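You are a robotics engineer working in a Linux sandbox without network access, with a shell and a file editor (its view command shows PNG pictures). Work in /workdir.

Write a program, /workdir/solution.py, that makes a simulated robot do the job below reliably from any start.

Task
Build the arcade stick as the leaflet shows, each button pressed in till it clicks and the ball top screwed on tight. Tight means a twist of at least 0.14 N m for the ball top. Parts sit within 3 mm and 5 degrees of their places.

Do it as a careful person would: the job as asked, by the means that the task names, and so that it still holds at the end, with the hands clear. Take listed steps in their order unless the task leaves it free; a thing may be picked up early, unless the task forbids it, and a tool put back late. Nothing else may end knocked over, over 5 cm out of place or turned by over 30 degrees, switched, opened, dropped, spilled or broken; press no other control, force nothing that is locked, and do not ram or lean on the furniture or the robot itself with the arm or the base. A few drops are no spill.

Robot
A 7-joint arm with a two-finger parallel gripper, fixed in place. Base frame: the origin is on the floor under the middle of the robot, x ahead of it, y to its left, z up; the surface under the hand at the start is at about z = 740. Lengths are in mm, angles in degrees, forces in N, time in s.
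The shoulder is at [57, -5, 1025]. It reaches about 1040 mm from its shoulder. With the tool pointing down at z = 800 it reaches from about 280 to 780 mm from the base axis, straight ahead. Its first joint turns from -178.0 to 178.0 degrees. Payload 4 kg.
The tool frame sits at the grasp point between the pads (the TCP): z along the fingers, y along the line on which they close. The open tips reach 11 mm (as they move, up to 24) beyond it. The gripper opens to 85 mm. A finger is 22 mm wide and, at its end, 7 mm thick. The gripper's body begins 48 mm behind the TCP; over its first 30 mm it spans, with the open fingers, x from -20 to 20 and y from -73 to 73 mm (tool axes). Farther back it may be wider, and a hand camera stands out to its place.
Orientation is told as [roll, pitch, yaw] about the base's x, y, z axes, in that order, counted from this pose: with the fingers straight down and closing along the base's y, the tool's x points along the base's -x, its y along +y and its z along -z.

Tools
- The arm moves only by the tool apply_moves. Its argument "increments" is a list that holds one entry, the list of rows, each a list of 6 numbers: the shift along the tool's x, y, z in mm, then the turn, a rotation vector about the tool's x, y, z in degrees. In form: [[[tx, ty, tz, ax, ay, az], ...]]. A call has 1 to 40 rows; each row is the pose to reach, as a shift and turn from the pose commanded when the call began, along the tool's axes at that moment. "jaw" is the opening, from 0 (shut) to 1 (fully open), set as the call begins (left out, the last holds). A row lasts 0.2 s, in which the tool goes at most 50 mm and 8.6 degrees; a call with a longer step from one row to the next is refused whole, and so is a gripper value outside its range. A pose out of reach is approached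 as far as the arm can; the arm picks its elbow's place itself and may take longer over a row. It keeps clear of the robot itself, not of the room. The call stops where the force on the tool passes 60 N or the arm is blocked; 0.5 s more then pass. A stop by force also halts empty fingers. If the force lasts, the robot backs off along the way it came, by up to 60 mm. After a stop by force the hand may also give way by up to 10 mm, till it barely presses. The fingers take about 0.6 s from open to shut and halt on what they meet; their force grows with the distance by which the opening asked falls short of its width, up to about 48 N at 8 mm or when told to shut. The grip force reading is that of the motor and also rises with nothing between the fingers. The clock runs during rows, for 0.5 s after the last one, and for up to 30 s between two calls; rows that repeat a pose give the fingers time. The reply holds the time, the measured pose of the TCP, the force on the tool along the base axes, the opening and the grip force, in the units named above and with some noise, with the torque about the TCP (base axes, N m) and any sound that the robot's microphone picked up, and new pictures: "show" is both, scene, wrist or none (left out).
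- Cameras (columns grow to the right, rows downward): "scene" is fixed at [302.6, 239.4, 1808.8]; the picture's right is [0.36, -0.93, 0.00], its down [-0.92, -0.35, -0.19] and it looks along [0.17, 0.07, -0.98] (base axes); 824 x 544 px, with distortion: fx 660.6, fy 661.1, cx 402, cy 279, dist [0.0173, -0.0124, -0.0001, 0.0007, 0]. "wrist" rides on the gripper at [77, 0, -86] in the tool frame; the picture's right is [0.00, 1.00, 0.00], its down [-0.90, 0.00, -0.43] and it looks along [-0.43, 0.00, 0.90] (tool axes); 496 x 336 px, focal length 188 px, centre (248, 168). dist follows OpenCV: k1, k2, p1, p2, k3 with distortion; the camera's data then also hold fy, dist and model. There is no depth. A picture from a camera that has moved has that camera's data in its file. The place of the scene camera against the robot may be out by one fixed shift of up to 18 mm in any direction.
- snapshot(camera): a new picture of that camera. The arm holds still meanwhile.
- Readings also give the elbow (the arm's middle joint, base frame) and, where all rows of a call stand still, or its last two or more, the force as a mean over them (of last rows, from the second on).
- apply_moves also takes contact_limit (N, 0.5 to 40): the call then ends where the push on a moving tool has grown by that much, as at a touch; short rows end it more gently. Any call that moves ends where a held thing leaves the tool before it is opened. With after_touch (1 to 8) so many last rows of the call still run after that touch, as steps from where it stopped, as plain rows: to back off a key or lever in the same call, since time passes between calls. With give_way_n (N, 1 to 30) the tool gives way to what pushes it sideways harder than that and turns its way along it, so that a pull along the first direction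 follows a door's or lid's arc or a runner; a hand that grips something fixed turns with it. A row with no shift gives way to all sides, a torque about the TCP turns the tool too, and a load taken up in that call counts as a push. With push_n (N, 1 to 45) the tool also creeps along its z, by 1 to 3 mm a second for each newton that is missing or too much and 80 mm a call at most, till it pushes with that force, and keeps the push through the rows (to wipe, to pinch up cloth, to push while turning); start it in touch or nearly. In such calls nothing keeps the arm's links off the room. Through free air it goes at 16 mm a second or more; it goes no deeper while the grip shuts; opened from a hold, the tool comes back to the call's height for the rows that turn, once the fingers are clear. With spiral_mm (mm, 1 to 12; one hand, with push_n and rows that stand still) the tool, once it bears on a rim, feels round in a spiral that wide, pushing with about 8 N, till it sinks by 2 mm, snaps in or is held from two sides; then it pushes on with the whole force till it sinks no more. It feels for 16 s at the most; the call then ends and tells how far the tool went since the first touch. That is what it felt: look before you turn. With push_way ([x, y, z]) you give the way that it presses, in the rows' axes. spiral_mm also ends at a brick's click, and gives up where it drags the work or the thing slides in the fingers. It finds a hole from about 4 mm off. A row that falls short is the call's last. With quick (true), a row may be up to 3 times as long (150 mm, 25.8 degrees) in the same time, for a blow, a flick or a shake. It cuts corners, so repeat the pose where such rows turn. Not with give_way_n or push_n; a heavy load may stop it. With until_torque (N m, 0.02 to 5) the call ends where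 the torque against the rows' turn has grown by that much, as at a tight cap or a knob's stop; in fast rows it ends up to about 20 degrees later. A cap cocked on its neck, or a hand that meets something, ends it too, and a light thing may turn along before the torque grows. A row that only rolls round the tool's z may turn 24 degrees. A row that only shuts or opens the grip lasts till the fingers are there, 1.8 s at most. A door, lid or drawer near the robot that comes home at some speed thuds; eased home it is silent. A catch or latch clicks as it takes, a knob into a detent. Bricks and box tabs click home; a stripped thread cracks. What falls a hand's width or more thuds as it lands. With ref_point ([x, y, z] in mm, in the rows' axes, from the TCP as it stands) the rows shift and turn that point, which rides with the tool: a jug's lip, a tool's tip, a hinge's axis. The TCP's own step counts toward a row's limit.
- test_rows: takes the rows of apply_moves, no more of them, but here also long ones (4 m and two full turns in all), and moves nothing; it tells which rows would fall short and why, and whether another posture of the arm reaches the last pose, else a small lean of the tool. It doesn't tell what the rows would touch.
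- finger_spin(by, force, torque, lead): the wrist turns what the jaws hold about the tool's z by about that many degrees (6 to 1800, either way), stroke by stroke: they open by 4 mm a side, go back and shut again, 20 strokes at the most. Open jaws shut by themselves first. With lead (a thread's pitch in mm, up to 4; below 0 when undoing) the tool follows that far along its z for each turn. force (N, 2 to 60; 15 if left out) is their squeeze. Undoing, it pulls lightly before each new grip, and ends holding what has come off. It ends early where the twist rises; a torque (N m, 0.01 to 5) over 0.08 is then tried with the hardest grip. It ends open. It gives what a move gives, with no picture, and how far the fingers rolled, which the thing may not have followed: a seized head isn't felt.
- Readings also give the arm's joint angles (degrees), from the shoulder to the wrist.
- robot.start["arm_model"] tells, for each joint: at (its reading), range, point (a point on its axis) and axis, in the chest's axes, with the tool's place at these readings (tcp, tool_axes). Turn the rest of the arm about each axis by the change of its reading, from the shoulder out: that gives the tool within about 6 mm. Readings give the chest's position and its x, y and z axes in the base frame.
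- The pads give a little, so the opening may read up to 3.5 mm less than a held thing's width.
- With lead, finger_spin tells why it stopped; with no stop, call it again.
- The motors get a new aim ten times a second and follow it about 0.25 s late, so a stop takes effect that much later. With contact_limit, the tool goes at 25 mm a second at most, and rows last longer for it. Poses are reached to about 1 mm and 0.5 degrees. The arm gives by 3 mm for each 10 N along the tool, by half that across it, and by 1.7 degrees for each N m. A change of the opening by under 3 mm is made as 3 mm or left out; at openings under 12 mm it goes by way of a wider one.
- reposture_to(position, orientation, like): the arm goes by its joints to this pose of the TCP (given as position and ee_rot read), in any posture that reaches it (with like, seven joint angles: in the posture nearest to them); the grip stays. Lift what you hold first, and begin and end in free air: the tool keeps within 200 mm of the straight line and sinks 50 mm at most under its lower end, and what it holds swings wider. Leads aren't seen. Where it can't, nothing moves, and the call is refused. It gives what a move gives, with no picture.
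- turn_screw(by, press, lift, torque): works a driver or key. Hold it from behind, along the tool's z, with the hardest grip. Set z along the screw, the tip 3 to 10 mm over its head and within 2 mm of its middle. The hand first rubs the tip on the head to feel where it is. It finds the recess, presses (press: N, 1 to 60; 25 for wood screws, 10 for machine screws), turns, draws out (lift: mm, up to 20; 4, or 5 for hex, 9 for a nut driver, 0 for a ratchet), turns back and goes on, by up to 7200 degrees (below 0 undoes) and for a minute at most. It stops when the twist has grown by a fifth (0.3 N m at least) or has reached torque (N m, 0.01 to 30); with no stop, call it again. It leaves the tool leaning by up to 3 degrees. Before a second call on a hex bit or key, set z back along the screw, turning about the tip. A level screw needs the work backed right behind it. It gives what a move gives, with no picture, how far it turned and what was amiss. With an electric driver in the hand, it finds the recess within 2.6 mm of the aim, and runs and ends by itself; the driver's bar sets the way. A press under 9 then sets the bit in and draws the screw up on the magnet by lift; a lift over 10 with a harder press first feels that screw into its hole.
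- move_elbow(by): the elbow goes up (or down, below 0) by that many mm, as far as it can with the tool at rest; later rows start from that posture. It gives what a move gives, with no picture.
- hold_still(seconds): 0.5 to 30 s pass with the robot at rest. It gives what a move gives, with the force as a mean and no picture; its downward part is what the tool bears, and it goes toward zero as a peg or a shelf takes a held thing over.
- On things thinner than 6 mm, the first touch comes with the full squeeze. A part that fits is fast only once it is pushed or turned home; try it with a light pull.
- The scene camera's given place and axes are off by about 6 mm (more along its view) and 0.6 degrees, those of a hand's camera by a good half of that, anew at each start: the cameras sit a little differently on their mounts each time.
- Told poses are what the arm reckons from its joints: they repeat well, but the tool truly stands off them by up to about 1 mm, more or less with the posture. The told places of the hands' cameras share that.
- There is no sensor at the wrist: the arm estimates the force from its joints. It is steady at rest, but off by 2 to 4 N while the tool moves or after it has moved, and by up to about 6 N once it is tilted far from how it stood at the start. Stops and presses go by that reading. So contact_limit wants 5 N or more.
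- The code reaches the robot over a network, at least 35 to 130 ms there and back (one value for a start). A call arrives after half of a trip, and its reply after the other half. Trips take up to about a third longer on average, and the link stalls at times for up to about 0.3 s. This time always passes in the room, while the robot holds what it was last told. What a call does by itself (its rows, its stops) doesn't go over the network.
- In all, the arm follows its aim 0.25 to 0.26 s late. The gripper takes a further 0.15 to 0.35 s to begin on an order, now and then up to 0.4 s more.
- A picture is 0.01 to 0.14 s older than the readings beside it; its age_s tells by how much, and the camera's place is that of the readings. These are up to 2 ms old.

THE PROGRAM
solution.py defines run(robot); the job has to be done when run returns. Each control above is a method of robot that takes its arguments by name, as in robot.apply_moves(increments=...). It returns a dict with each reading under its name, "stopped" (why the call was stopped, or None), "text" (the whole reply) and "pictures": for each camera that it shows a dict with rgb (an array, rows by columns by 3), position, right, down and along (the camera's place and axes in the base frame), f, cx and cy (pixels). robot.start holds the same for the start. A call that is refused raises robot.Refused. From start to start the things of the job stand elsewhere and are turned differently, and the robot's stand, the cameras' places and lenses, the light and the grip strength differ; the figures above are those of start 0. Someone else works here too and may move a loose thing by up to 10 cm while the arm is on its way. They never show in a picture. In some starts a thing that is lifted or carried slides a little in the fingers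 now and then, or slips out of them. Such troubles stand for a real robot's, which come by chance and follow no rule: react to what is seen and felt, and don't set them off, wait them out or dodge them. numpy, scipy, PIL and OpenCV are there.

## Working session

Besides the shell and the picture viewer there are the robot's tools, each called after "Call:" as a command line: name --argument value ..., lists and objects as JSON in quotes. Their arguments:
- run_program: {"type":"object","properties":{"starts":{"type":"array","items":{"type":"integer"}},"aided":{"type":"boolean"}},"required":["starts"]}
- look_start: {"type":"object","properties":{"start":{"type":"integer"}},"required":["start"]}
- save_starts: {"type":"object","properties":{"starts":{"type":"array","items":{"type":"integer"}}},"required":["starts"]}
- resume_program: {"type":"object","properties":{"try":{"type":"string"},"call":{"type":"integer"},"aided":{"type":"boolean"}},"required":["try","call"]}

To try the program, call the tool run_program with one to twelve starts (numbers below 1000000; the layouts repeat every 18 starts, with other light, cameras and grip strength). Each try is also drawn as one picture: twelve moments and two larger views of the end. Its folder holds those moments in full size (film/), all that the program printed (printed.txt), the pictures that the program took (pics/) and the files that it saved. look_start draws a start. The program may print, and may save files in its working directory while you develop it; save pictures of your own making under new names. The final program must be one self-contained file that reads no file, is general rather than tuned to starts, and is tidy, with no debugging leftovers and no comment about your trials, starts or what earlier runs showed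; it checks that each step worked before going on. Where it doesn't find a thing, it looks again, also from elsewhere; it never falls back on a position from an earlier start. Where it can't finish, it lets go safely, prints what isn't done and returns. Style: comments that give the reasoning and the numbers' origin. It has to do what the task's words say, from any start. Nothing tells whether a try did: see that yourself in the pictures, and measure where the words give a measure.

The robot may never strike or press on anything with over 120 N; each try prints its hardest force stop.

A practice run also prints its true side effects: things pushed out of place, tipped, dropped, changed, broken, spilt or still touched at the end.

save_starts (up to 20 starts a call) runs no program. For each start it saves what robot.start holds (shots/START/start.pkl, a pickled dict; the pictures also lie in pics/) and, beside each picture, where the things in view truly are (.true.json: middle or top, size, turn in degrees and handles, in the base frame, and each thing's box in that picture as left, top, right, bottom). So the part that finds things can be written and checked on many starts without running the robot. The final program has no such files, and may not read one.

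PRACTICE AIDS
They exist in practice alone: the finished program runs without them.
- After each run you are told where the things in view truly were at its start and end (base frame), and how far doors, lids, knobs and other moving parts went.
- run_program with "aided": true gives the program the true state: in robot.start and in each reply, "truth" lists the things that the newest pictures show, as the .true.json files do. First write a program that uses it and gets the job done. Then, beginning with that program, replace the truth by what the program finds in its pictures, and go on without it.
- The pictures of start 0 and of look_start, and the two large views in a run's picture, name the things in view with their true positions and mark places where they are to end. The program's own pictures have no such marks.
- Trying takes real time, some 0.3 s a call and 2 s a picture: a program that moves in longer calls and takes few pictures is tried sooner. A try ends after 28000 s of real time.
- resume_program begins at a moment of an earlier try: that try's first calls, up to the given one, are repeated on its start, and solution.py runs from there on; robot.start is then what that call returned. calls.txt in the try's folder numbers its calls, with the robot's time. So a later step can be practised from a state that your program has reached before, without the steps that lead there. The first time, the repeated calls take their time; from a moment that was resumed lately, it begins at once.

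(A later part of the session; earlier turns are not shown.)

```bash
cd /workdir && sed -n 1400,1820p solution.py
```

```text
        seen = self.seen_near(view, part, 20)
        if seen is None:
            # Glare or what is behind it may hide its outline. It is gone if the ground shows instead.
            ground = np.maximum(likeness(view, 'table'), likeness(view, 'wood'))
            ring = part.at + 0.3 * part.shape.width * circle(16)
            if (view.sample(ground, ring[None]) > 0).mean() < 0.6:
                return
            self.world.forget(part.at, 0)
            raise Mishap(f'the {part.kind} part is no longer where it was')
        misfit, at, _ = fit_outlines(seen, part.shape, lambda x: (np.r_[x[:2], part.at[2]], part.axis),
                                     part.at[:2])
        if apart(at, part.at) > (4 if misfit < 0.7 else 8):
            self.world.forget(part.at, 22)
            self.world.parts.append(seen)
            raise Mishap(f'the {part.kind} part has moved')
        if misfit < 0.7:
            part.at = at

    def close_on(self, part, axes):
        """Shuts the fingers on a part. Returns whether it is as wide as it should be that way."""
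        held, width, span = self.grip_for(part, axes), part.handle(axes)[1], part.span(axes)
        self.travel((part.at - axes @ held.at + 45 * UP, axes), 70, 'wrist')
        self.look_again(part)
        goal = part.at - axes @ held.at
        self.misgrips.append((goal, axes))
        self.arm.go((goal + 35 * UP, axes), 3, opening=span + 14)
        self.arm.feel((goal - 4 * part.flat * UP, axes), 9)
        if self.arm.at[2] > goal[2] + 2.5 + 2 * part.flat:
            raise Mishap(f'the fingers met something on the way down to the {part.kind} part')
        if part.flat:       # only corners that are pressed on the ground catch it
            self.arm.push(8)
            self.arm.push(8, opening=0)
        self.arm.stay(5, opening=0)
        as_seen = width - 3.5 < self.arm.opening < span + 2.5
        if not (as_seen or part.kind in BUTTONS and 17 < self.arm.opening < span + 8):
            self.arm.open(span + 14)
            raise Mishap(f'the fingers missed the {part.kind} part')
        self.misgrips.pop()
        return as_seen

    def grip(self, part, axes):
        if part.from_afar:
            # The scene camera's place may be a few mm out. A pinch crosswise to the grip lines it up.
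            across = self.plan_grip(part, [spin(angle) @ axes for angle in (90, -90)],
                                    lambda held, _: held.poses(part.at + 30 * UP))
            if across is not None:
                self.close_on(part, across)
                self.let_go(14)
        as_seen = self.close_on(part, axes)
        self.world.take(part)
        # The fingers centre it between them; along them it stays where it stood.
        offset = (part.at - self.arm.at) @ self.arm.axes * (1, 0, 1)
        self.held = Held(part.kind, offset, part.axis @ self.arm.axes)
        self.arm.grip = self.arm.opening
        self.arm.rise(20)
        if not as_seen:     # on a clear spot it can be looked at from all sides
            self.put_down(self.world.clear_spots(part), UP @ self.arm.axes)
            raise Mishap(f'the {part.kind} part did not lie as it seemed to')

    def let_go(self, by=10):
        self.held = None
        self.arm.open(self.arm.opening + by)
        self.arm.rise(30)

    def put_down(self, spots, up):
        """Sets the held part down on the first spot that will do, with this way of the tool frame up."""
        held, points = self.held, hand_points(self.arm.opening + 6)
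        poses = (self.best(held.resting(spot, up), points)[1] for spot in spots)
        pose = next(filter(None, poses), None)
        if pose is None:
            raise Mishap('there is no way to set the part down')
        self.travel((pose[0] + 25 * UP, pose[1]))
        touch = np.inf
        while self.arm.at[2] < touch - 1.5:     # so light a touch counts only if it is felt twice
            touch = self.arm.at[2]
            self.arm.feel((pose[0] - 14 * UP, pose[1]), 5)
        at, axis = self.arm.at + self.arm.axes @ held.at, self.arm.axes @ held.axis
        if abs(self.arm.at[2] - pose[0][2]) > 10:
            self.world.no_table_at(at)
            raise Mishap('the table is not where the part was to be set down')
        self.world.expect(held.kind, at)
        if held.kind == 'ball' and self.ball is not None:
            self.ball = at, axis
        self.let_go()

    def set_aside(self, part):
        """Moves a part to a clear spot, and on the way raises its axis as far as that can be done."""
        tilt = angle_between(part.axis, UP)
        anyhow = [tool_axes(part.at, twist, lean) for twist in TWISTS for lean in range(-50, 51, 5)]
        # To raise it the fingers have to close along the hinge of that turn.
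        along, across = ([spin(heading(part.axis) + side) @ POINTING_DOWN @ turn((0, lean, 0))
                          for side in sides for lean in range(-55, 56, 5)]
                         for sides in ((0, 180), (90, 270)))
        if not 12 < tilt < 168:
            along = anyhow
        choices = [(rest, along) for rest in part.shape.tilts if tilt - 100 < rest < tilt - 12]
        choices.append((None, anyhow if part.kind == 'ball' else along))
        if 70 < tilt < 110:     # it may have rolled up against something
            choices.append((None, across))
        for (rest, turns), spot in product(choices, self.world.clear_spots(part)):
            def way_up(held, axes):
                if rest is None:
                    return UP @ axes
                ups = [turn((0, side * rest, 0)) @ held.axis for side in (-1, 1)]
                return min(ups, key=lambda up: up[2])

            axes = self.plan_grip(part, turns, lambda held, axes: held.resting(spot, way_up(held, axes)))
            if axes is not None:
                self.grip(part, axes)
                return self.put_down([spot], way_up(self.held, axes))
        raise Mishap(f'the {part.kind} part lies where it can not be gripped')

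    def fetch(self, kind, spot, height):
        """Grips a part so that it can be put in upright at this spot and height on the case."""
        for _ in range(7):
            part = self.locate(kind)
            if kind == 'ball':
                if apart(part.at, SHOULDER) > 680:      # too far out to be seen from all sides
                    self.ball = None
                    self.set_aside(part)
                    continue
                part.axis = self.ball_axis(part)
                self.ball = part.at, part.axis
            if angle_between(part.axis, UP) > 12 or part.at[2] - part.floor < 10 and kind in BUTTONS:
                self.set_aside(part)
                continue
            # The wrist has to spin the ball about its thread, so that is gripped straight.
            leans = [0] if kind == 'ball' else [-20, 20] if part.flat else range(-20, 21, 5)
            target = place(self.world.case, spot + height * UP)
            turns = [tool_axes(part.at, twist, lean) for twist, lean in product(TWISTS, leans)]
            axes = self.plan_grip(part, turns, lambda held, _: held.poses(target))
            if axes is not None:
                return self.grip(part, axes)
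            self.set_aside(part)
        raise Mishap(f'the {kind} part could not be made ready')

    # ---- putting in

    def line_up(self, spot, entry, seat):
        """Carries the held part over a spot on the case, which is measured on the way.

        Entry and seat are the heights of its gripping place over the panel as it enters and as
        it is let go. Returns the hand's axes.
        """
        points = hand_points(self.arm.opening + 6)
        for _ in range(3):
            _, pose = self.best(self.held.poses(place(self.world.case, spot + seat * UP)), points)
            if pose is None:
                raise Mishap('the place on the case is out of reach')
            # Short of the spot by this much, the part does not hide it from the camera.
            at = pose[0] + (entry - seat + 14) * UP - 25 * unit(pose[1][:, 0] * (1, 1, 0))
            while self.world.clearance(self.body(self.arm.opening) @ pose[1].T + at) < 6:
                at = at + 5 * UP
            self.travel((at, pose[1]), show='wrist')
            view = self.view()
            case = track_case(view, self.world.case, self.world.empty, spot, True)
            if case is not None:
                self.world.case = case
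                return pose[1]
            self.find_case_again()
        raise Mishap('the place on the case could not be measured')

    def put_in(self, spot, mouth, depth, enough):
        """Lowers the held part by a depth past the mouth of its place, or by enough at least."""
        entry = mouth + SHAPES[self.held.kind].rest(UP)
        for _ in range(3):
            axes = self.line_up(spot, entry, entry - depth)
            start = place(self.world.case, spot + entry * UP) - axes @ self.held.at
            self.travel((start + 8 * UP, axes))
            caught = np.inf
            while self.arm.at[2] < caught - 1.5:        # for as long as it gets on
                self.arm.feel((np.r_[self.arm.aim[:2], start[2] - depth], axes), 8)
                if start[2] - self.arm.at[2] >= enough:
                    return
                caught = self.arm.at[2]
                self.arm.push(9, spiral_mm=4)
            self.arm.go((np.r_[self.arm.aim[:2], start[2] + 18], self.arm.axes), 10)
        raise Mishap(f'the {self.held.kind} part does not go in')

    def tip_drop(self):
        """How far the lowest corner of the fingers lies under the held part's gripping place."""
        beyond = fingertip(self.arm.opening) - self.held.at[2]
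        corners = np.array([(side - self.held.at[0], 0, beyond) for side in (-HALF_FINGER, HALF_FINGER)])
        return -(corners @ self.held.axis).min()

    def pressing_pose(self, top):
        """The pose in which the shut fingers touch this point, leaning only if it is far out."""
        for lean, twist in product(range(0, 31, 5), (posture(self.arm.pose)[3], 0)):
            axes = tool_axes(top, twist, lean)
            # A leaning finger presses with its lower edge, so that edge goes over the middle.
            at = top - axes @ (-min(lean, 9), 0, fingertip(0))
            room = self.world.clearance(hand_points(0) @ axes.T + at + 10 * UP, self.world.parts)
            if room > 5 and strain((at + 25 * UP, axes)) < np.inf:
                return at, axes
        raise Mishap('the button is out of reach')

    def press(self, hole, kind):
        """Presses a button that sits in its hole till it clicks."""
        top = place(self.world.case, HOLES[hole] + SEATED_TOP * UP)
        self.world.forget(top, 15)
        at, axes = self.pressing_pose(top)
        self.travel((at + 24 * UP, axes))
        self.arm.stay(3, opening=0)
        self.arm.feel((at - 12 * UP, axes))
        # A button that has dropped in stands 2 mm proud. One that is higher has cocked or sits on
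        # the rim, where pressing would wedge it; rubbed round, it rights itself.
        for width in (7, 10):
            if self.arm.at[2] > at[2] + 5:
                self.arm.push(9, spiral_mm=width)
        if self.arm.at[2] > at[2] + 5:      # it then counts as a loose part, to be put in anew
            self.cocked = True
            self.world.expect(kind, top, dropped=True)
            raise Mishap('the button does not go down into its hole')
        if self.arm.at[2] < at[2] - 4:
            raise Mishap('there is no button in the hole')
        for force in (25, 35, 45):
            if not self.arm.clicked:
                self.arm.push(force)
        if not self.arm.clicked:        # the last few newtons, short of the arm's own stop at 60
            self.arm.stay(1)
            self.arm.go((self.arm.at - 4 * UP, self.arm.axes), 1, contact_limit=10)
        self.arm.rise(55)               # the arm gives under the press, by up to half of this
        if not self.arm.clicked:
            raise Mishap('the button did not click')

    def mount_button(self, hole, kind, again):
        sits = False
        if not again:
            self.arm.clicked = False
        elif not self.cocked:       # it may be in its hole already
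            view = self.look_at(place(self.world.case, HOLES[hole]), 80)
            sits = view and shows_button(view, self.world.case, hole, kind)
        self.cocked = False
        if not sits:
            self.fetch(kind, HOLES[hole], 13)
            # The tips stop short of the flanges next to it; it drops the rest of the way.
            depth = max(SHAPES[kind].rest(UP) - self.tip_drop() - 4.5, 4.5)
            self.put_in(HOLES[hole], 0, depth, 3)
            self.let_go(6)
        self.press(hole, kind)
        self.world.filled[hole] = kind

    def look_at_shaft(self):
        """A slanting view of the shaft, with the case measured in it."""
        for _ in range(3):
            foot = place(self.world.case, SHAFT)
            poses = [(foot + 62 * UP + 45 * unit(axes[:, 0] * (1, 1, 0)), axes)
                     for axes in (tool_axes(foot, twist, -12) for twist in TWISTS)]
            _, pose = self.best(poses, hand_points(FULL_OPENING))
            if pose is not None:
                self.travel(pose, FULL_OPENING, 'wrist')
                view = self.view()
                case = track_case(view, self.world.case, [], SHAFT, False)
                if case is not None:
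                    self.world.case = case
                    return view
            self.find_case_again()
        raise Mishap('the shaft can not be looked at')

    def on_shaft(self, kind):
        view = self.look_at_shaft()
        if kind == 'sleeve':        # the bare shaft is not black at all
            return sleeve_width(view, self.world.case) > 4
        return washer_share(view, self.world.case) > 0.7       # the sleeve alone covers a third

    def slide_down(self):
        """Pushes down whatever hangs on the sleeve, with a finger on either side of it."""
        foot, opening = place(self.world.case, SHAFT), 20
        poses = Held('washer', fingertip(opening) * UP, -UP).poses(foot + 5 * UP)
        _, pose = self.best(poses, hand_points(opening))
        if pose is not None:
            self.travel((pose[0] + (STUD_TOP + 15) * UP, pose[1]), opening)
            self.arm.feel((pose[0] - 3 * UP, pose[1]))
            self.arm.rise(STUD_TOP + 15)

    def thread_on(self, kind, past):
        """Fetches the sleeve or the washer and lets it go on the shaft, under this height."""
        rest = SHAPES[kind].rest(UP)
        self.world.wanted.add(kind)
        self.fetch(kind, SHAFT, rest + 8)
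        depth = STUD_TOP - max(self.tip_drop() + 2.5 - rest, 1.5)
        self.put_in(SHAFT, STUD_TOP, depth, STUD_TOP - past)
        self.let_go()

    def mount_sleeve(self, again):
        if not (again and self.on_shaft('sleeve')):
            self.thread_on('sleeve', 12)
            if not self.on_shaft('sleeve'):
                raise Mishap('the sleeve is not on the shaft')
        self.world.wanted.discard('sleeve')

    def mount_washer(self, again):
        if again:
            self.slide_down()
            self.mount_sleeve(again)        # a jammed washer can draw the sleeve off
        if not (again and self.on_shaft('washer')):
            self.thread_on('washer', SLEEVE_TOP - 4)
            if not self.on_shaft('washer'):
                raise Mishap('the washer does not lie flat round the shaft')
        self.world.wanted.discard('washer')

    def ball_height(self):
        """How high the ball's middle is over the panel; None if it is not on the shaft."""
        view, foot = self.look_at_shaft(), place(self.world.case, SHAFT)
        image, guess = likeness(view, 'red'), foot + (BALL_SEAT + 3) * UP
        for pixels in patches(image > 0, 400):
            if norm(pixels.mean(0) - view.pixel(guess)) < 15:
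                ball = Part('red', guess, 0, [(view.origin, trace(view, image, pixels))], 'ball')
                _, at, _ = fit_outlines(ball, ball.shape, lambda x: (foot + x[0] * UP, UP), [BALL_SEAT])
                return at[2] - foot[2]
        return None

    def mount_ball(self, again):
        self.ball, self.ball_in_doubt = None, again
        height = self.ball_height() if again else None
        if height is None:
            self.fetch('ball', SHAFT, BALL_SEAT + 5)
            self.put_in(SHAFT, STUD_TOP, 6, 1.5)
            # Till its thread has caught it is loose on the stud, and a rolling wrist wanders by a
            # few mm. So it is pressed on through the first stroke, as far as the wrist turns.
            self.arm.push(8)
            self.arm.go((self.arm.aim, tool_axes(self.arm.aim, -140)), push_n=8)
            self.held, self.arm.grip = None, None
        else:
            width = SHAPES['ball'].width
            ball = Held('ball', (fingertip(width) - SHAPES['ball'].bite) * UP, -UP)
            poses = ball.poses(place(self.world.case, SHAFT + height * UP))
            _, pose = self.best(poses, hand_points(width))
            if pose is None:
                raise Mishap('the ball is out of reach')
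            self.travel((pose[0] + 35 * UP, pose[1]), width + 14)
            self.arm.feel(pose)
        # The thread has a pitch of 1 mm and takes six turns; a call does about two. The ball is
        # tight once a fresh grip meets the torque at once.
        for _ in range(8):
            reply = self.robot.finger_spin(by=1800, force=20, torque=BALL_TORQUE, lead=1.0)
            self.arm.take(reply)
            if self.arm.opening < 20:
                raise Mishap('the ball has come off')
            if 'torque' in str(reply['stopped']) and abs(reply['fingers rolled']) < 15:
                break
        else:
            raise Mishap('the ball does not get tight')
        self.arm.rise(45)
        height = self.ball_height()
        if height is None or height > BALL_SEAT + 2.5:
            raise Mishap('the ball is not screwed home')

    # ---- the whole

    def recover(self):
        """After a mishap: gets the hand empty and off everything."""
        lost = self.held if self.arm.grip is None else None
        if lost:
            self.held = None
            at = self.arm.at + self.arm.axes @ lost.at
            at[2] = self.world.floor(at) + 15
            self.world.expect(lost.kind, at, dropped=True)
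        self.arm.rise(40)
        if self.held:
            here = Part(LOOKS[self.held.kind], self.arm.at, self.world.table, [])
            self.put_down(self.world.clear_spots(here), self.held.axis)

    def attempt(self, name, step, *arguments):
        for number in range(ATTEMPTS):
            try:
                if number:
                    self.recover()
                return step(*arguments, again=number > 0)
            except self.troubles as trouble:
                print(f'{name}: {trouble}')
        raise Unfinished(f'{name} failed {ATTEMPTS} times')

    def survey(self, again):
        """Gets to know the case, the leaflet and the table. Returns the big buttons' colours."""
        if again:
            self.go_home()
            self.arm.stay(4, opening=FULL_OPENING, show='both')
        first = self.arm.reply
        views = self.calibrate(first)
        colours = self.read_leaflet(first)
        self.world.note(self.scene(first))
        for view in views:
            self.world.note(view, FULL_OPENING)
        self.world.note(self.scene())
        return colours

    def build(self):
        colours = ['white'] * 3 + self.attempt('the survey', self.survey)
        steps = [(f'button {hole + 1} ({kind})', self.mount_button, hole, kind)
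                 for hole, kind in enumerate(colours)]
        steps += [('the sleeve', self.mount_sleeve), ('the washer', self.mount_washer),
                  ('the ball top', self.mount_ball)]
        self.undone = [name for name, *_ in steps]
        for step in steps:
            self.attempt(*step)
            del self.undone[0]

    def withdraw(self):
        """Sets down what the hand may still hold, and leaves it well above the case."""
        for _ in range(3):
            with suppress(*self.troubles):
                self.recover()
                if self.world is not None:
                    self.look_at(self.world.case[:3], 200, [0])
                return


def run(robot):
    job = Job(robot)
    try:
        job.build()
    except Unfinished as trouble:
        print(f'Stopped: {trouble}.')
    job.withdraw()
    print(f'Not done: {", ".join(job.undone)}.' if job.undone else 'The arcade stick is built.')
```

Call:
run_program --starts '[1024,1025,1026,1027,1028,1029,1030,1031,1032,1033,1034,1035]'

```text
start 1024: the program ran to its end; ended at 704 s after 246 calls; force stops 0; side effects: none; picture: runs/041_start1024/film.png
truly, at the start (base frame, mm): arcade stick case middle [446.0, 408.0, 784.0], turned -33.0 degrees; shaft sleeve middle [111.0, 680.0, 753.0], turned 174.0 degrees; dust washer middle [262.0, 686.0, 762.0], turned -56.0 degrees; red button middle [526.0, 194.0, 752.0], turned -13.0 degrees; yellow button middle [572.0, 142.0, 752.0], turned 123.0 degrees; green button middle [626.0, 495.0, 752.0], turned -34.0 degrees; blue button middle [704.0, 227.0, 752.0], turned 129.0 degrees; green button middle [643.0, 92.0, 752.0], turned -32.0 degrees; blue button middle [708.0, 71.0, 752.0], turned 70.0 degrees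; red button middle [669.0, 281.0, 752.0], turned 86.0 degrees; yellow button middle [618.0, 192.0, 752.0], turned 103.0 degrees; white button middle [243.0, 544.0, 752.0], turned 32.0 degrees; white button middle [357.0, 723.0, 752.0], turned 23.0 degrees; white button middle [200.0, 604.0, 752.0], turned -50.0 degrees; ball top middle [139.0, 545.0, 757.0], turned -69.0 degrees
truly, at the end (base frame, mm): arcade stick case middle [446.0, 408.0, 784.0], turned -33.0 degrees; shaft sleeve middle [363.0, 448.0, 805.0], turned 144.0 degrees; dust washer middle [363.0, 447.0, 793.0], turned -79.0 degrees; red button middle [439.0, 418.0, 787.0], turned -12.0 degrees; yellow button middle [515.0, 328.0, 787.0], turned 27.0 degrees; green button middle [509.0, 389.0, 787.0], turned -79.0 degrees; blue button middle [538.0, 363.0, 787.0], turned 95.0 degrees; green button middle [416.0, 383.0, 787.0], turned 5.0 degrees; blue button middle [454.0, 374.0, 787.0], turned 78.0 degrees; red button middle [486.0, 353.0, 787.0], turned 166.0 degrees; yellow button middle [477.0, 409.0, 787.0], turned 101.0 degrees; white button middle [507.0, 455.0, 787.0], turned -2.0 degrees; white button middle [570.0, 413.0, 787.0], turned 27.0 degrees; white button middle [538.0, 434.0, 787.0], turned -127.0 degrees; ball top middle [363.0, 448.0, 836.0], turned -97.0 degrees; leaflet middle [668.0, 703.0, 873.0], turned -57.0 degrees
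The arcade stick is built.

start 1025: the program ran to its end; ended at 785 s after 273 calls; force stops 0; side effects: none; picture: runs/041_start1025/film.png
truly, at the start (base frame, mm): arcade stick case middle [502.0, 389.0, 784.0], turned -45.0 degrees; shaft sleeve middle [158.0, 520.0, 753.0], turned 163.0 degrees; dust washer middle [272.0, 565.0, 762.0], turned -12.0 degrees; red button middle [801.0, 126.0, 752.0], turned 177.0 degrees; yellow button middle [506.0, 191.0, 752.0], turned -148.0 degrees; green button middle [767.0, 196.0, 752.0], turned -172.0 degrees; blue button middle [640.0, 221.0, 752.0], turned -103.0 degrees; green button middle [791.0, 324.0, 752.0], turned -40.0 degrees; blue button middle [688.0, 154.0, 752.0], turned -4.0 degrees; red button middle [770.0, 59.0, 752.0], turned -87.0 degrees; yellow button middle [697.0, 298.0, 752.0], turned 57.0 degrees; white button middle [407.0, 262.0, 752.0], turned -129.0 degrees; white button middle [413.0, 656.0, 752.0], turned 105.0 degrees; white button middle [204.0, 457.0, 752.0], turned -44.0 degrees; ball top middle [193.0, 705.0, 757.0], turned -80.0 degrees; peg block middle [272.0, 565.0, 752.0], turned -12.0 degrees
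truly, at the end (base frame, mm): arcade stick case middle [502.0, 389.0, 784.0], turned -45.0 degrees; dust washer middle [428.0, 446.0, 793.0], turned -29.0 degrees; red button middle [496.0, 400.0, 787.0], turned -143.0 degrees; yellow button middle [532.0, 384.0, 787.0], turned 174.0 degrees; green button middle [467.0, 371.0, 787.0], turned -149.0 degrees; blue button middle [582.0, 326.0, 787.0], turned -147.0 degrees; green button middle [559.0, 357.0, 787.0], turned -77.0 degrees; blue button middle [503.0, 354.0, 787.0], turned 0.0 degrees; red button middle [530.0, 328.0, 787.0], turned -1.0 degrees; yellow button middle [552.0, 296.0, 787.0], turned 169.0 degrees; white button middle [571.0, 422.0, 787.0], turned -122.0 degrees; white button middle [598.0, 395.0, 787.0], turned 43.0 degrees; white button middle [624.0, 368.0, 787.0], turned -131.0 degrees; ball top middle [429.0, 446.0, 836.0], turned -108.0 degrees; leaflet middle [688.0, 652.0, 873.0], turned -56.0 degrees; peg block middle [272.0, 565.0, 752.0], turned -12.0 degrees
The arcade stick is built.

start 1026: the program ran to its end; ended at 808 s after 281 calls; force stops 0; side effects: none; picture: runs/041_start1026/film.png
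truly, at the start (base frame, mm): arcade stick case middle [431.0, 389.0, 784.0], turned -45.0 degrees; shaft sleeve middle [300.0, 571.0, 753.0], turned -16.0 degrees; dust washer middle [201.0, 605.0, 762.0], turned -34.0 degrees; red button middle [649.0, 251.0, 752.0], turned -152.0 degrees; yellow button middle [598.0, 150.0, 752.0], turned -161.0 degrees; green button middle [300.0, 298.0, 752.0], turned -178.0 degrees; blue button middle [610.0, 430.0, 752.0], turned -131.0 degrees; green button middle [710.0, 64.0, 752.0], turned 45.0 degrees; blue button middle [562.0, 228.0, 752.0], turned 105.0 degrees; red button middle [662.0, 89.0, 752.0], turned 37.0 degrees; yellow button middle [480.0, 170.0, 752.0], turned -42.0 degrees; white button middle [64.0, 520.0, 752.0], turned -131.0 degrees; white button middle [358.0, 666.0, 752.0], turned -122.0 degrees; white button middle [227.0, 373.0, 752.0], turned -79.0 degrees; ball top middle [267.0, 697.0, 757.0], turned -1.0 degrees
truly, at the end (base frame, mm): arcade stick case middle [432.0, 389.0, 784.0], turned -45.0 degrees; dust washer middle [358.0, 445.0, 793.0], turned -54.0 degrees; red button middle [426.0, 400.0, 787.0], turned -128.0 degrees; yellow button middle [482.0, 296.0, 787.0], turned -89.0 degrees; green button middle [489.0, 357.0, 787.0], turned 119.0 degrees; blue button middle [512.0, 326.0, 787.0], turned 168.0 degrees; green button middle [396.0, 370.0, 787.0], turned 87.0 degrees; blue button middle [432.0, 354.0, 787.0], turned 125.0 degrees; red button middle [459.0, 327.0, 787.0], turned 31.0 degrees; yellow button middle [462.0, 384.0, 787.0], turned -109.0 degrees; white button middle [527.0, 395.0, 787.0], turned 132.0 degrees; white button middle [554.0, 368.0, 787.0],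 turned -177.0 degrees; white button middle [500.0, 422.0, 787.0], turned -106.0 degrees; ball top middle [358.0, 445.0, 836.0], turned -29.0 degrees; peg block middle [201.0, 605.0, 752.0], turned -34.0 degrees; leaflet middle [665.0, 680.0, 873.0], turned -47.0 degrees
button 2 (white): the fingers missed the white part
The arcade stick is built.

start 1027: the program ran to its end; ended at 837 s after 291 calls; force stops 0; side effects: none; picture: runs/041_start1027/film.png
truly, at the start (base frame, mm): arcade stick case middle [431.0, 531.0, 784.0], turned -45.0 degrees; shaft sleeve middle [279.0, 863.0, 753.0], turned 99.0 degrees; dust washer middle [249.0, 799.0, 762.0], turned -42.0 degrees; red button middle [530.0, 641.0, 752.0], turned -122.0 degrees; yellow button middle [281.0, 447.0, 752.0], turned 67.0 degrees; green button middle [643.0, 247.0, 752.0], turned -95.0 degrees; blue button middle [662.0, 384.0, 752.0], turned -124.0 degrees; green button middle [691.0, 294.0, 752.0], turned -126.0 degrees; blue button middle [500.0, 264.0, 752.0], turned 87.0 degrees; red button middle [540.0, 350.0, 752.0], turned -85.0 degrees; yellow button middle [608.0, 418.0, 752.0], turned 4.0 degrees; white button middle [263.0, 655.0, 752.0], turned 40.0 degrees; white button middle [228.0, 612.0, 752.0], turned -154.0 degrees; white button middle [433.0, 792.0, 752.0], turned 94.0 degrees; ball top middle [200.0, 721.0, 757.0], turned 53.0 degrees
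truly, at the end (base frame, mm): arcade stick case middle [431.0, 531.0, 784.0], turned -45.0 degrees; dust washer middle [357.0, 587.0, 793.0], turned -58.0 degrees; red button middle [426.0, 542.0, 787.0], turned -117.0 degrees; yellow button middle [462.0, 526.0, 787.0], turned 6.0 degrees; green button middle [396.0, 512.0, 787.0], turned -56.0 degrees; blue button middle [511.0, 468.0, 787.0], turned -65.0 degrees; green button middle [488.0, 499.0, 787.0], turned -48.0 degrees; blue button middle [432.0, 496.0, 787.0], turned 64.0 degrees; red button middle [459.0, 469.0, 787.0], turned -88.0 degrees; yellow button middle [481.0, 438.0, 787.0], turned 16.0 degrees; white button middle [500.0, 564.0, 787.0], turned -10.0 degrees; white button middle [527.0, 537.0, 787.0], turned -168.0 degrees; white button middle [554.0, 510.0, 787.0], turned 50.0 degrees; ball top middle [358.0, 587.0, 836.0], turned 30.0 degrees; leaflet middle [687.0, 777.0, 873.0], turned -36.0 degrees; peg block middle [249.0, 799.0, 752.0], turned -42.0 degrees
The arcade stick is built.

start 1028: the program ran to its end; ended at 907 s after 314 calls; force stops 0; side effects: none; picture: runs/041_start1028/film.png
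truly, at the start (base frame, mm): arcade stick case middle [396.0, 424.0, 784.0], turned -45.0 degrees; shaft sleeve middle [336.0, 680.0, 753.0], turned 63.0 degrees; dust washer middle [224.0, 656.0, 762.0], turned -57.0 degrees; red button middle [590.0, 181.0, 752.0], turned 6.0 degrees; yellow button middle [717.0, 305.0, 752.0], turned -6.0 degrees; green button middle [627.0, 389.0, 752.0], turned 152.0 degrees; blue button middle [499.0, 530.0, 752.0], turned -158.0 degrees; green button middle [520.0, 202.0, 752.0], turned -92.0 degrees; blue button middle [735.0, 234.0, 752.0], turned 69.0 degrees; red button middle [601.0, 321.0, 752.0], turned 8.0 degrees; yellow button middle [494.0, 101.0, 752.0], turned -139.0 degrees; white button middle [342.0, 273.0, 752.0], turned -165.0 degrees; white button middle [291.0, 322.0, 752.0], turned 108.0 degrees; white button middle [66.0, 543.0, 752.0], turned 172.0 degrees; ball top middle [119.0, 730.0, 757.0], turned -35.0 degrees; peg block middle [224.0, 656.0, 752.0], turned -57.0 degrees
truly, at the end (base frame, mm): arcade stick case middle [396.0, 424.0, 784.0], turned -45.0 degrees; dust washer middle [321.0, 481.0, 793.0], turned -66.0 degrees; red button middle [423.0, 362.0, 787.0], turned 161.0 degrees; yellow button middle [446.0, 331.0, 787.0], turned 65.0 degrees; green button middle [453.0, 392.0, 787.0], turned 96.0 degrees; blue button middle [476.0, 361.0, 787.0], turned -103.0 degrees; green button middle [360.0, 406.0, 787.0], turned -35.0 degrees; blue button middle [396.0, 389.0, 787.0], turned 54.0 degrees; red button middle [390.0, 435.0, 787.0], turned 28.0 degrees; yellow button middle [426.0, 419.0, 787.0], turned -154.0 degrees; white button middle [518.0, 403.0, 787.0], turned 137.0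 degrees; white button middle [491.0, 430.0, 787.0], turned 159.0 degrees; white button middle [464.0, 457.0, 787.0], turned 75.0 degrees; ball top middle [322.0, 481.0, 836.0], turned -88.0 degrees; peg block middle [224.0, 656.0, 752.0], turned -57.0 degrees; leaflet middle [556.0, 736.0, 873.0], turned -38.0 degrees
button 1 (white): the part slipped out of the fingers
button 8 (green): the part slipped out of the fingers
The arcade stick is built.

start 1029: the program ran to its end; ended at 763 s after 258 calls; force stops 0; side effects: none; picture: runs/041_start1029/film.png
truly, at the start (base frame, mm): arcade stick case middle [499.0, 374.0, 784.0], turned 128.0 degrees; shaft sleeve middle [237.0, 693.0, 753.0], turned 21.0 degrees; dust washer middle [312.0, 602.0, 762.0], turned -40.0 degrees; red button middle [615.0, 207.0, 752.0], turned -107.0 degrees; yellow button middle [686.0, 183.0, 752.0], turned -124.0 degrees; green button middle [594.0, 112.0, 752.0], turned -73.0 degrees; blue button middle [644.0, 70.0, 752.0], turned -3.0 degrees; green button middle [429.0, 201.0, 752.0], turned 112.0 degrees; blue button middle [773.0, 153.0, 752.0], turned 6.0 degrees; red button middle [580.0, 3.0, 752.0], turned -77.0 degrees; yellow button middle [665.0, 253.0, 752.0], turned 88.0 degrees; white button middle [190.0, 604.0, 752.0], turned 37.0 degrees; white button middle [336.0, 278.0, 752.0], turned -34.0 degrees; white button middle [194.0, 529.0, 752.0], turned 58.0 degrees; ball top middle [255.0, 385.0, 757.0], turned -38.0 degrees; peg block middle [312.0, 602.0, 752.0], turned -40.0 degrees
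truly, at the end (base frame, mm): arcade stick case middle [499.0, 373.0, 784.0], turned 128.0 degrees; dust washer middle [564.0, 307.0, 793.0], turned -71.0 degrees; red button middle [503.0, 361.0, 787.0], turned -37.0 degrees; yellow button middle [460.0, 471.0, 787.0], turned -41.0 degrees; green button middle [536.0, 387.0, 787.0], turned -39.0 degrees; blue button middle [427.0, 445.0, 787.0], turned 80.0 degrees; green button middle [446.0, 412.0, 787.0], turned -167.0 degrees; blue button middle [502.0, 408.0, 787.0], turned -10.0 degrees; red button middle [479.0, 438.0, 787.0], turned 11.0 degrees; yellow button middle [469.0, 382.0, 787.0], turned 112.0 degrees; white button middle [380.0, 408.0, 787.0], turned 54.0 degrees; white button middle [427.0, 348.0, 787.0], turned -42.0 degrees; white button middle [403.0, 378.0, 787.0], turned 72.0 degrees; ball top middle [565.0, 308.0, 836.0], turned -69.0 degrees; leaflet middle [743.0, 472.0, 873.0], turned -44.0 degrees; peg block middle [312.0, 602.0, 752.0], turned -40.0 degrees
The arcade stick is built.

start 1030: the program ran to its end; ended at 843 s after 284 calls; force stops 0; side effects: none; picture: runs/041_start1030/film.png
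truly, at the start (base frame, mm): arcade stick case middle [502.0, 389.0, 784.0], turned -45.0 degrees; shaft sleeve middle [140.0, 570.0, 753.0], turned 105.0 degrees; dust washer middle [318.0, 615.0, 762.0], turned -45.0 degrees; red button middle [598.0, 187.0, 752.0], turned -36.0 degrees; yellow button middle [668.0, 237.0, 752.0], turned -28.0 degrees; green button middle [819.0, 186.0, 752.0], turned 74.0 degrees; blue button middle [358.0, 328.0, 752.0], turned -163.0 degrees; green button middle [796.0, 125.0, 752.0], turned -147.0 degrees; blue button middle [601.0, 77.0, 752.0], turned 134.0 degrees; red button middle [753.0, 33.0, 752.0], turned -127.0 degrees; yellow button middle [680.0, 136.0, 752.0], turned 8.0 degrees; white button middle [638.0, 483.0, 752.0], turned 45.0 degrees; white button middle [442.0, 624.0, 752.0], turned -81.0 degrees; white button middle [198.0, 593.0, 752.0], turned -144.0 degrees; ball top middle [314.0, 535.0, 757.0], turned -48.0 degrees
truly, at the end (base frame, mm): arcade stick case middle [501.0, 388.0, 784.0], turned -45.0 degrees; dust washer middle [427.0, 446.0, 793.0], turned -66.0 degrees; red button middle [496.0, 400.0, 787.0], turned 5.0 degrees; yellow button middle [532.0, 383.0, 787.0], turned -42.0 degrees; green button middle [559.0, 356.0, 787.0], turned 49.0 degrees; blue button middle [581.0, 325.0, 787.0], turned 128.0 degrees; green button middle [466.0, 370.0, 787.0], turned -109.0 degrees; blue button middle [502.0, 354.0, 787.0], turned 127.0 degrees; red button middle [529.0, 327.0, 787.0], turned 12.0 degrees; yellow button middle [551.0, 295.0, 787.0], turned 84.0 degrees; white button middle [570.0, 421.0, 787.0], turned 49.0 degrees; white button middle [597.0, 394.0, 787.0], turned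 -164.0 degrees; white button middle [624.0, 367.0, 787.0], turned 131.0 degrees; ball top middle [428.0, 445.0, 836.0], turned -64.0 degrees; leaflet middle [711.0, 623.0, 873.0], turned -42.0 degrees; peg block middle [318.0, 615.0, 752.0], turned -45.0 degrees
The arcade stick is built.

start 1031: the program ran to its end; ended at 826 s after 280 calls; force stops 0; side effects: none; picture: runs/041_start1031/film.png
truly, at the start (base frame, mm): arcade stick case middle [409.0, 369.0, 784.0], turned 138.0 degrees; shaft sleeve middle [296.0, 701.0, 753.0], turned 143.0 degrees; dust washer middle [283.0, 651.0, 762.0], turned -45.0 degrees; red button middle [669.0, 199.0, 752.0], turned 134.0 degrees; yellow button middle [616.0, 411.0, 752.0], turned -91.0 degrees; green button middle [538.0, 516.0, 752.0], turned 60.0 degrees; blue button middle [790.0, 363.0, 752.0], turned 160.0 degrees; green button middle [857.0, 192.0, 752.0], turned -80.0 degrees; blue button middle [592.0, 238.0, 752.0], turned 66.0 degrees; red button middle [555.0, 185.0, 752.0], turned 116.0 degrees; yellow button middle [615.0, 158.0, 752.0], turned 153.0 degrees; white button middle [269.0, 825.0, 752.0], turned 126.0 degrees; white button middle [157.0, 640.0, 752.0], turned -60.0 degrees; white button middle [197.0, 583.0, 752.0], turned 166.0 degrees; ball top middle [291.0, 556.0, 757.0], turned -46.0 degrees
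truly, at the end (base frame, mm): arcade stick case middle [409.0, 369.0, 784.0], turned 139.0 degrees; dust washer middle [485.0, 318.0, 793.0], turned -80.0 degrees; red button middle [377.0, 429.0, 787.0], turned 116.0 degrees; yellow button middle [378.0, 372.0, 787.0], turned -128.0 degrees; green button middle [350.0, 398.0, 787.0], turned 123.0 degrees; blue button middle [406.0, 404.0, 787.0], turned 151.0 degrees; green button middle [443.0, 390.0, 787.0], turned -14.0 degrees; blue button middle [325.0, 427.0, 787.0], turned 150.0 degrees; red button middle [415.0, 358.0, 787.0], turned 142.0 degrees; yellow button middle [353.0, 459.0, 787.0], turned -127.0 degrees; white button middle [285.0, 382.0, 787.0], turned -154.0 degrees; white button middle [314.0, 357.0, 787.0], turned -34.0 degrees; white button middle [342.0, 332.0, 787.0], turned 139.0 degrees; ball top middle [486.0, 317.0, 836.0], turned -31.0 degrees; peg block middle [283.0, 651.0, 752.0], turned -45.0 degrees
The arcade stick is built.

start 1032: the program ran to its end; ended at 761 s after 262 calls; force stops 0; side effects: none; picture: runs/041_start1032/film.png
truly, at the start (base frame, mm): arcade stick case middle [546.0, 337.0, 784.0], turned 31.0 degrees; shaft sleeve middle [171.0, 512.0, 753.0], turned 98.0 degrees; dust washer middle [352.0, 539.0, 762.0], turned -51.0 degrees; red button middle [788.0, 337.0, 752.0], turned -27.0 degrees; yellow button middle [741.0, 195.0, 752.0], turned 128.0 degrees; green button middle [822.0, 220.0, 752.0], turned 70.0 degrees; blue button middle [704.0, 105.0, 752.0], turned -56.0 degrees; green button middle [555.0, 91.0, 752.0], turned 124.0 degrees; blue button middle [773.0, 141.0, 752.0], turned -41.0 degrees; red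 button middle [625.0, 144.0, 752.0], turned 83.0 degrees; yellow button middle [763.0, 60.0, 752.0], turned 72.0 degrees; white button middle [392.0, 656.0, 752.0], turned -70.0 degrees; white button middle [535.0, 572.0, 752.0], turned -74.0 degrees; white button middle [250.0, 423.0, 752.0], turned 16.0 degrees; ball top middle [196.0, 565.0, 757.0], turned -143.0 degrees
truly, at the end (base frame, mm): arcade stick case middle [546.0, 337.0, 784.0], turned 31.0 degrees; shaft sleeve middle [473.0, 279.0, 805.0], turned 59.0 degrees; dust washer middle [473.0, 279.0, 793.0], turned -83.0 degrees; red button middle [612.0, 349.0, 787.0], turned 7.0 degrees; yellow button middle [558.0, 365.0, 787.0], turned 143.0 degrees; green button middle [555.0, 298.0, 787.0], turned 131.0 degrees; blue button middle [626.0, 399.0, 787.0], turned -36.0 degrees; green button middle [591.0, 385.0, 787.0], turned 100.0 degrees; blue button middle [580.0, 329.0, 787.0], turned 32.0 degrees; red button middle [533.0, 334.0, 787.0], turned 100.0 degrees; yellow button middle [648.0, 363.0, 787.0], turned 53.0 degrees; white button middle [596.0, 451.0, 787.0], turned -88.0 degrees; white button middle [530.0, 412.0, 787.0], turned -79.0 degrees; white button middle [563.0, 431.0, 787.0], turned -8.0 degrees; ball top middle [473.0, 280.0, 836.0], turned 171.0 degrees; leaflet middle [782.0, 574.0, 873.0], turned -39.0 degrees
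The arcade stick is built.

start 1033: the program ran to its end; ended at 1006 s after 355 calls; force stops 0; side effects: none; picture: runs/041_start1033/film.png
truly, at the start (base frame, mm): arcade stick case middle [396.0, 354.0, 784.0], turned -45.0 degrees; shaft sleeve middle [547.0, 393.0, 753.0], turned -120.0 degrees; dust washer middle [244.0, 643.0, 762.0], turned -49.0 degrees; red button middle [630.0, 202.0, 752.0], turned 74.0 degrees; yellow button middle [561.0, 90.0, 752.0], turned -5.0 degrees; green button middle [324.0, 195.0, 752.0], turned 130.0 degrees; blue button middle [457.0, 97.0, 752.0], turned 65.0 degrees; green button middle [220.0, 303.0, 752.0], turned 98.0 degrees; blue button middle [503.0, 186.0, 752.0], turned -137.0 degrees; red button middle [367.0, 146.0, 752.0], turned -29.0 degrees; yellow button middle [652.0, 389.0, 752.0], turned 106.0 degrees; white button middle [168.0, 462.0, 752.0], turned -53.0 degrees; white button middle [102.0, 450.0, 752.0], turned -12.0 degrees; white button middle [467.0, 564.0, 752.0], turned 139.0 degrees; ball top middle [46.0, 535.0, 757.0], turned 134.0 degrees
truly, at the end (base frame, mm): arcade stick case middle [396.0, 353.0, 784.0], turned -45.0 degrees; shaft sleeve middle [322.0, 409.0, 805.0], turned -97.0 degrees; dust washer middle [322.0, 409.0, 793.0], turned -71.0 degrees; red button middle [423.0, 292.0, 787.0], turned -132.0 degrees; yellow button middle [446.0, 260.0, 787.0], turned 75.0 degrees; green button middle [453.0, 321.0, 787.0], turned 84.0 degrees; blue button middle [396.0, 318.0, 787.0], turned 67.0 degrees; green button middle [360.0, 335.0, 787.0], turned 87.0 degrees; blue button middle [476.0, 290.0, 787.0], turned -146.0 degrees; red button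 middle [390.0, 364.0, 787.0], turned -11.0 degrees; yellow button middle [426.0, 348.0, 787.0], turned 103.0 degrees; white button middle [491.0, 359.0, 787.0], turned -144.0 degrees; white button middle [464.0, 386.0, 787.0], turned -54.0 degrees; white button middle [518.0, 333.0, 787.0], turned 144.0 degrees; ball top middle [322.0, 410.0, 836.0], turned 91.0 degrees; leaflet middle [701.0, 549.0, 873.0], turned -47.0 degrees
button 1 (white): the white part has moved
button 3 (white): the white part has moved
button 3 (white): the white part has moved
button 11 (yellow): the yellow part is no longer where it was
The arcade stick is built.

start 1034: the program ran to its end; ended at 855 s after 290 calls; force stops 0; side effects: none; picture: runs/041_start1034/film.png
truly, at the start (base frame, mm): arcade stick case middle [480.0, -80.0, 784.0], turned -90.0 degrees; shaft sleeve middle [596.0, 129.0, 753.0], turned 23.0 degrees; dust washer middle [473.0, 187.0, 762.0], turned -79.0 degrees; red button middle [556.0, -388.0, 752.0], turned -153.0 degrees; yellow button middle [394.0, -386.0, 752.0], turned -160.0 degrees; green button middle [330.0, -417.0, 752.0], turned 160.0 degrees; blue button middle [357.0, -502.0, 752.0], turned 114.0 degrees; green button middle [474.0, -295.0, 752.0], turned -71.0 degrees; blue button middle [482.0, -472.0, 752.0], turned 37.0 degrees; red button middle [624.0, -149.0, 752.0], turned -104.0 degrees; yellow button middle [335.0, -188.0, 752.0], turned 107.0 degrees; white button middle [649.0, -50.0, 752.0], turned -19.0 degrees; white button middle [688.0, 195.0, 752.0], turned -60.0 degrees; white button middle [351.0, 252.0, 752.0], turned 104.0 degrees; ball top middle [325.0, 137.0, 757.0], turned -101.0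 degrees
truly, at the end (base frame, mm): arcade stick case middle [480.0, -80.0, 784.0], turned -90.0 degrees; shaft sleeve middle [468.0, 12.0, 805.0], turned 7.0 degrees; dust washer middle [469.0, 12.0, 793.0], turned -95.0 degrees; red button middle [456.0, -143.0, 787.0], turned -167.0 degrees; yellow button middle [450.0, -181.0, 787.0], turned -65.0 degrees; green button middle [442.0, -68.0, 787.0], turned -149.0 degrees; blue button middle [456.0, -105.0, 787.0], turned 136.0 degrees; green button middle [498.0, -143.0, 787.0], turned -94.0 degrees; blue button middle [492.0, -181.0, 787.0], turned -110.0 degrees; red button middle [484.0, -68.0, 787.0], turned -134.0 degrees; yellow button middle [498.0, -105.0, 787.0], turned 82.0 degrees; white button middle [552.0, -105.0, 787.0], turned -42.0 degrees; white button middle [552.0, -143.0, 787.0], turned -133.0 degrees; white button middle [552.0, -181.0, 787.0], turned 4.0 degrees; ball top middle [468.0, 12.0, 836.0], turned -120.0 degrees; peg block middle [473.0, 187.0, 752.0], turned -79.0 degrees
button 7 (blue): the button does not go down into its hole
The arcade stick is built.

start 1035: the program ran to its end; ended at 759 s after 261 calls; force stops 0; side effects: none; picture: runs/041_start1035/film.png
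truly, at the start (base frame, mm): arcade stick case middle [436.0, 380.0, 784.0], turned 53.0 degrees; shaft sleeve middle [208.0, 577.0, 753.0], turned -70.0 degrees; dust washer middle [212.0, 690.0, 762.0], turned -34.0 degrees; red button middle [611.0, 320.0, 752.0], turned 139.0 degrees; yellow button middle [722.0, 241.0, 752.0], turned 62.0 degrees; green button middle [637.0, 58.0, 752.0], turned -115.0 degrees; blue button middle [531.0, 159.0, 752.0], turned -48.0 degrees; green button middle [568.0, 215.0, 752.0], turned -59.0 degrees; blue button middle [473.0, 191.0, 752.0], turned -135.0 degrees; red button middle [644.0, 203.0, 752.0], turned 134.0 degrees; yellow button middle [584.0, 139.0, 752.0], turned 127.0 degrees; white button middle [368.0, 537.0, 752.0], turned -99.0 degrees; white button middle [84.0, 599.0, 752.0], turned 136.0 degrees; white button middle [435.0, 720.0, 752.0], turned 166.0 degrees; ball top middle [65.0, 671.0, 757.0], turned -130.0 degrees
truly, at the end (base frame, mm): arcade stick case middle [436.0, 378.0, 784.0], turned 53.0 degrees; shaft sleeve middle [389.0, 297.0, 805.0], turned -107.0 degrees; dust washer middle [389.0, 297.0, 793.0], turned -63.0 degrees; red button middle [425.0, 371.0, 787.0], turned 169.0 degrees; yellow button middle [520.0, 441.0, 787.0], turned 49.0 degrees; green button middle [459.0, 346.0, 787.0], turned -117.0 degrees; blue button middle [470.0, 384.0, 787.0], turned 32.0 degrees; green button middle [459.0, 439.0, 787.0], turned -27.0 degrees; blue button middle [487.0, 466.0, 787.0], turned -71.0 degrees; red button middle [493.0, 414.0, 787.0], turned 132.0 degrees; yellow button middle [436.0, 409.0, 787.0], turned 167.0 degrees; white button middle [393.0, 442.0, 787.0], turned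 -169.0 degrees; white button middle [439.0, 502.0, 787.0], turned 100.0 degrees; white button middle [416.0, 472.0, 787.0], turned 161.0 degrees; ball top middle [390.0, 298.0, 836.0], turned -174.0 degrees; leaflet middle [728.0, 598.0, 873.0], turned -37.0 degrees
The arcade stick is built.
```

View /workdir/runs/041_start1028/film.png

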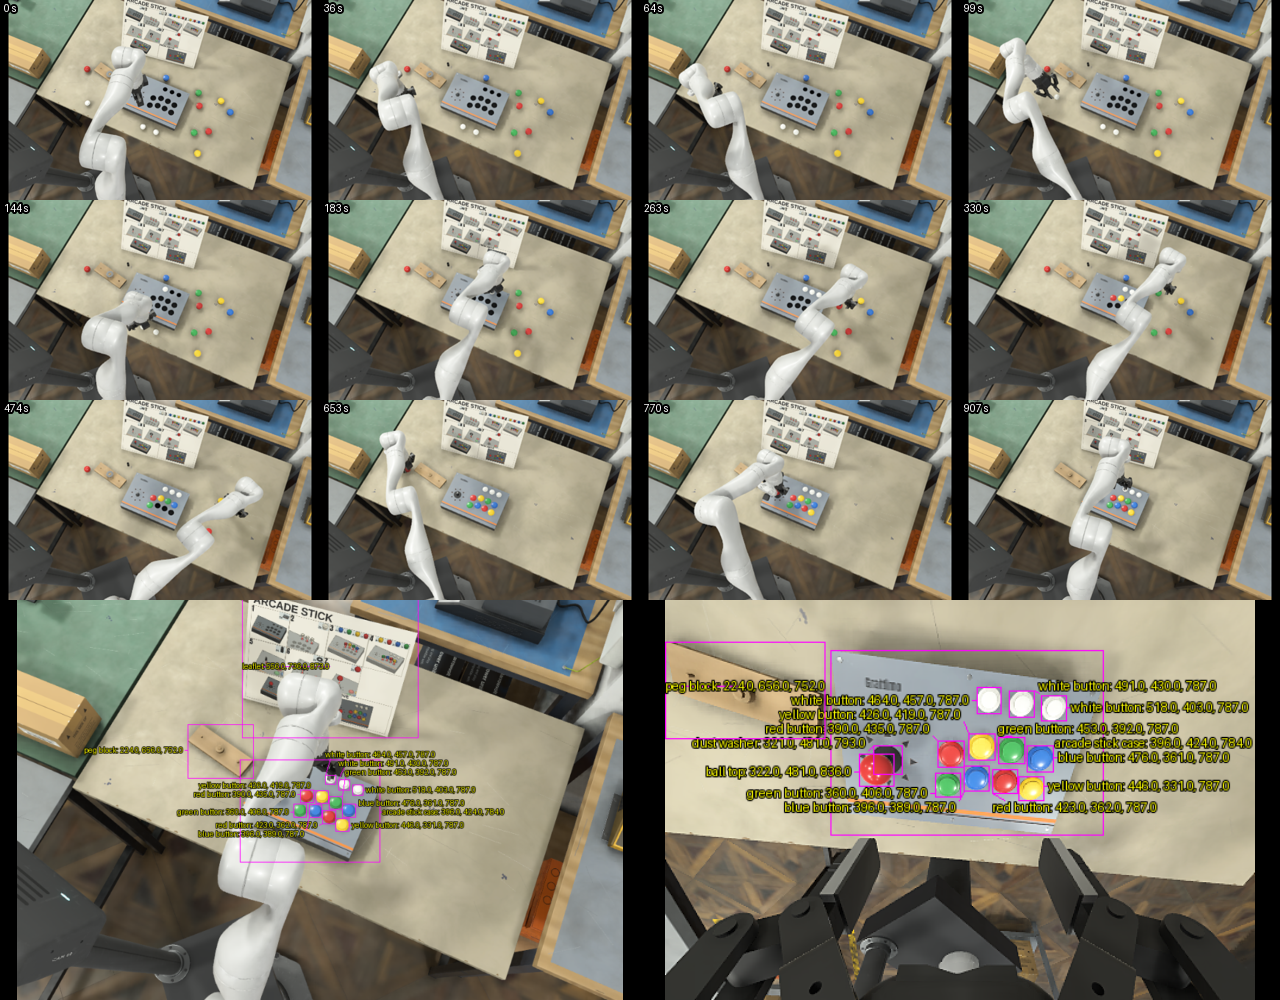

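```bash
cd /workdir && cp solution.py dev/clean_v3.py && ls runs/041_start1028 && head -5 runs/041_start1028/calls.txt && cat runs/041_start1028/printed.txt && ls runs/041_start1028/film
```

```text
calls.txt
film
film.png
pics
printed.txt
solution.py
1 7.0 s reposture_to
2 8.8 s apply_moves
3 11.8 s apply_moves
4 14.8 s apply_moves
5 18.1 s apply_moves
button 1 (white): the part slipped out of the fingers
button 8 (green): the part slipped out of the fingers
The arcade stick is built.
00_0s.png
01_36s.png
02_64s.png
03_99s.png
04_144s.png
05_183s.png
06_263s.png
07_330s.png
08_474s.png
09_653s.png
10_770s.png
11_907s.png
```

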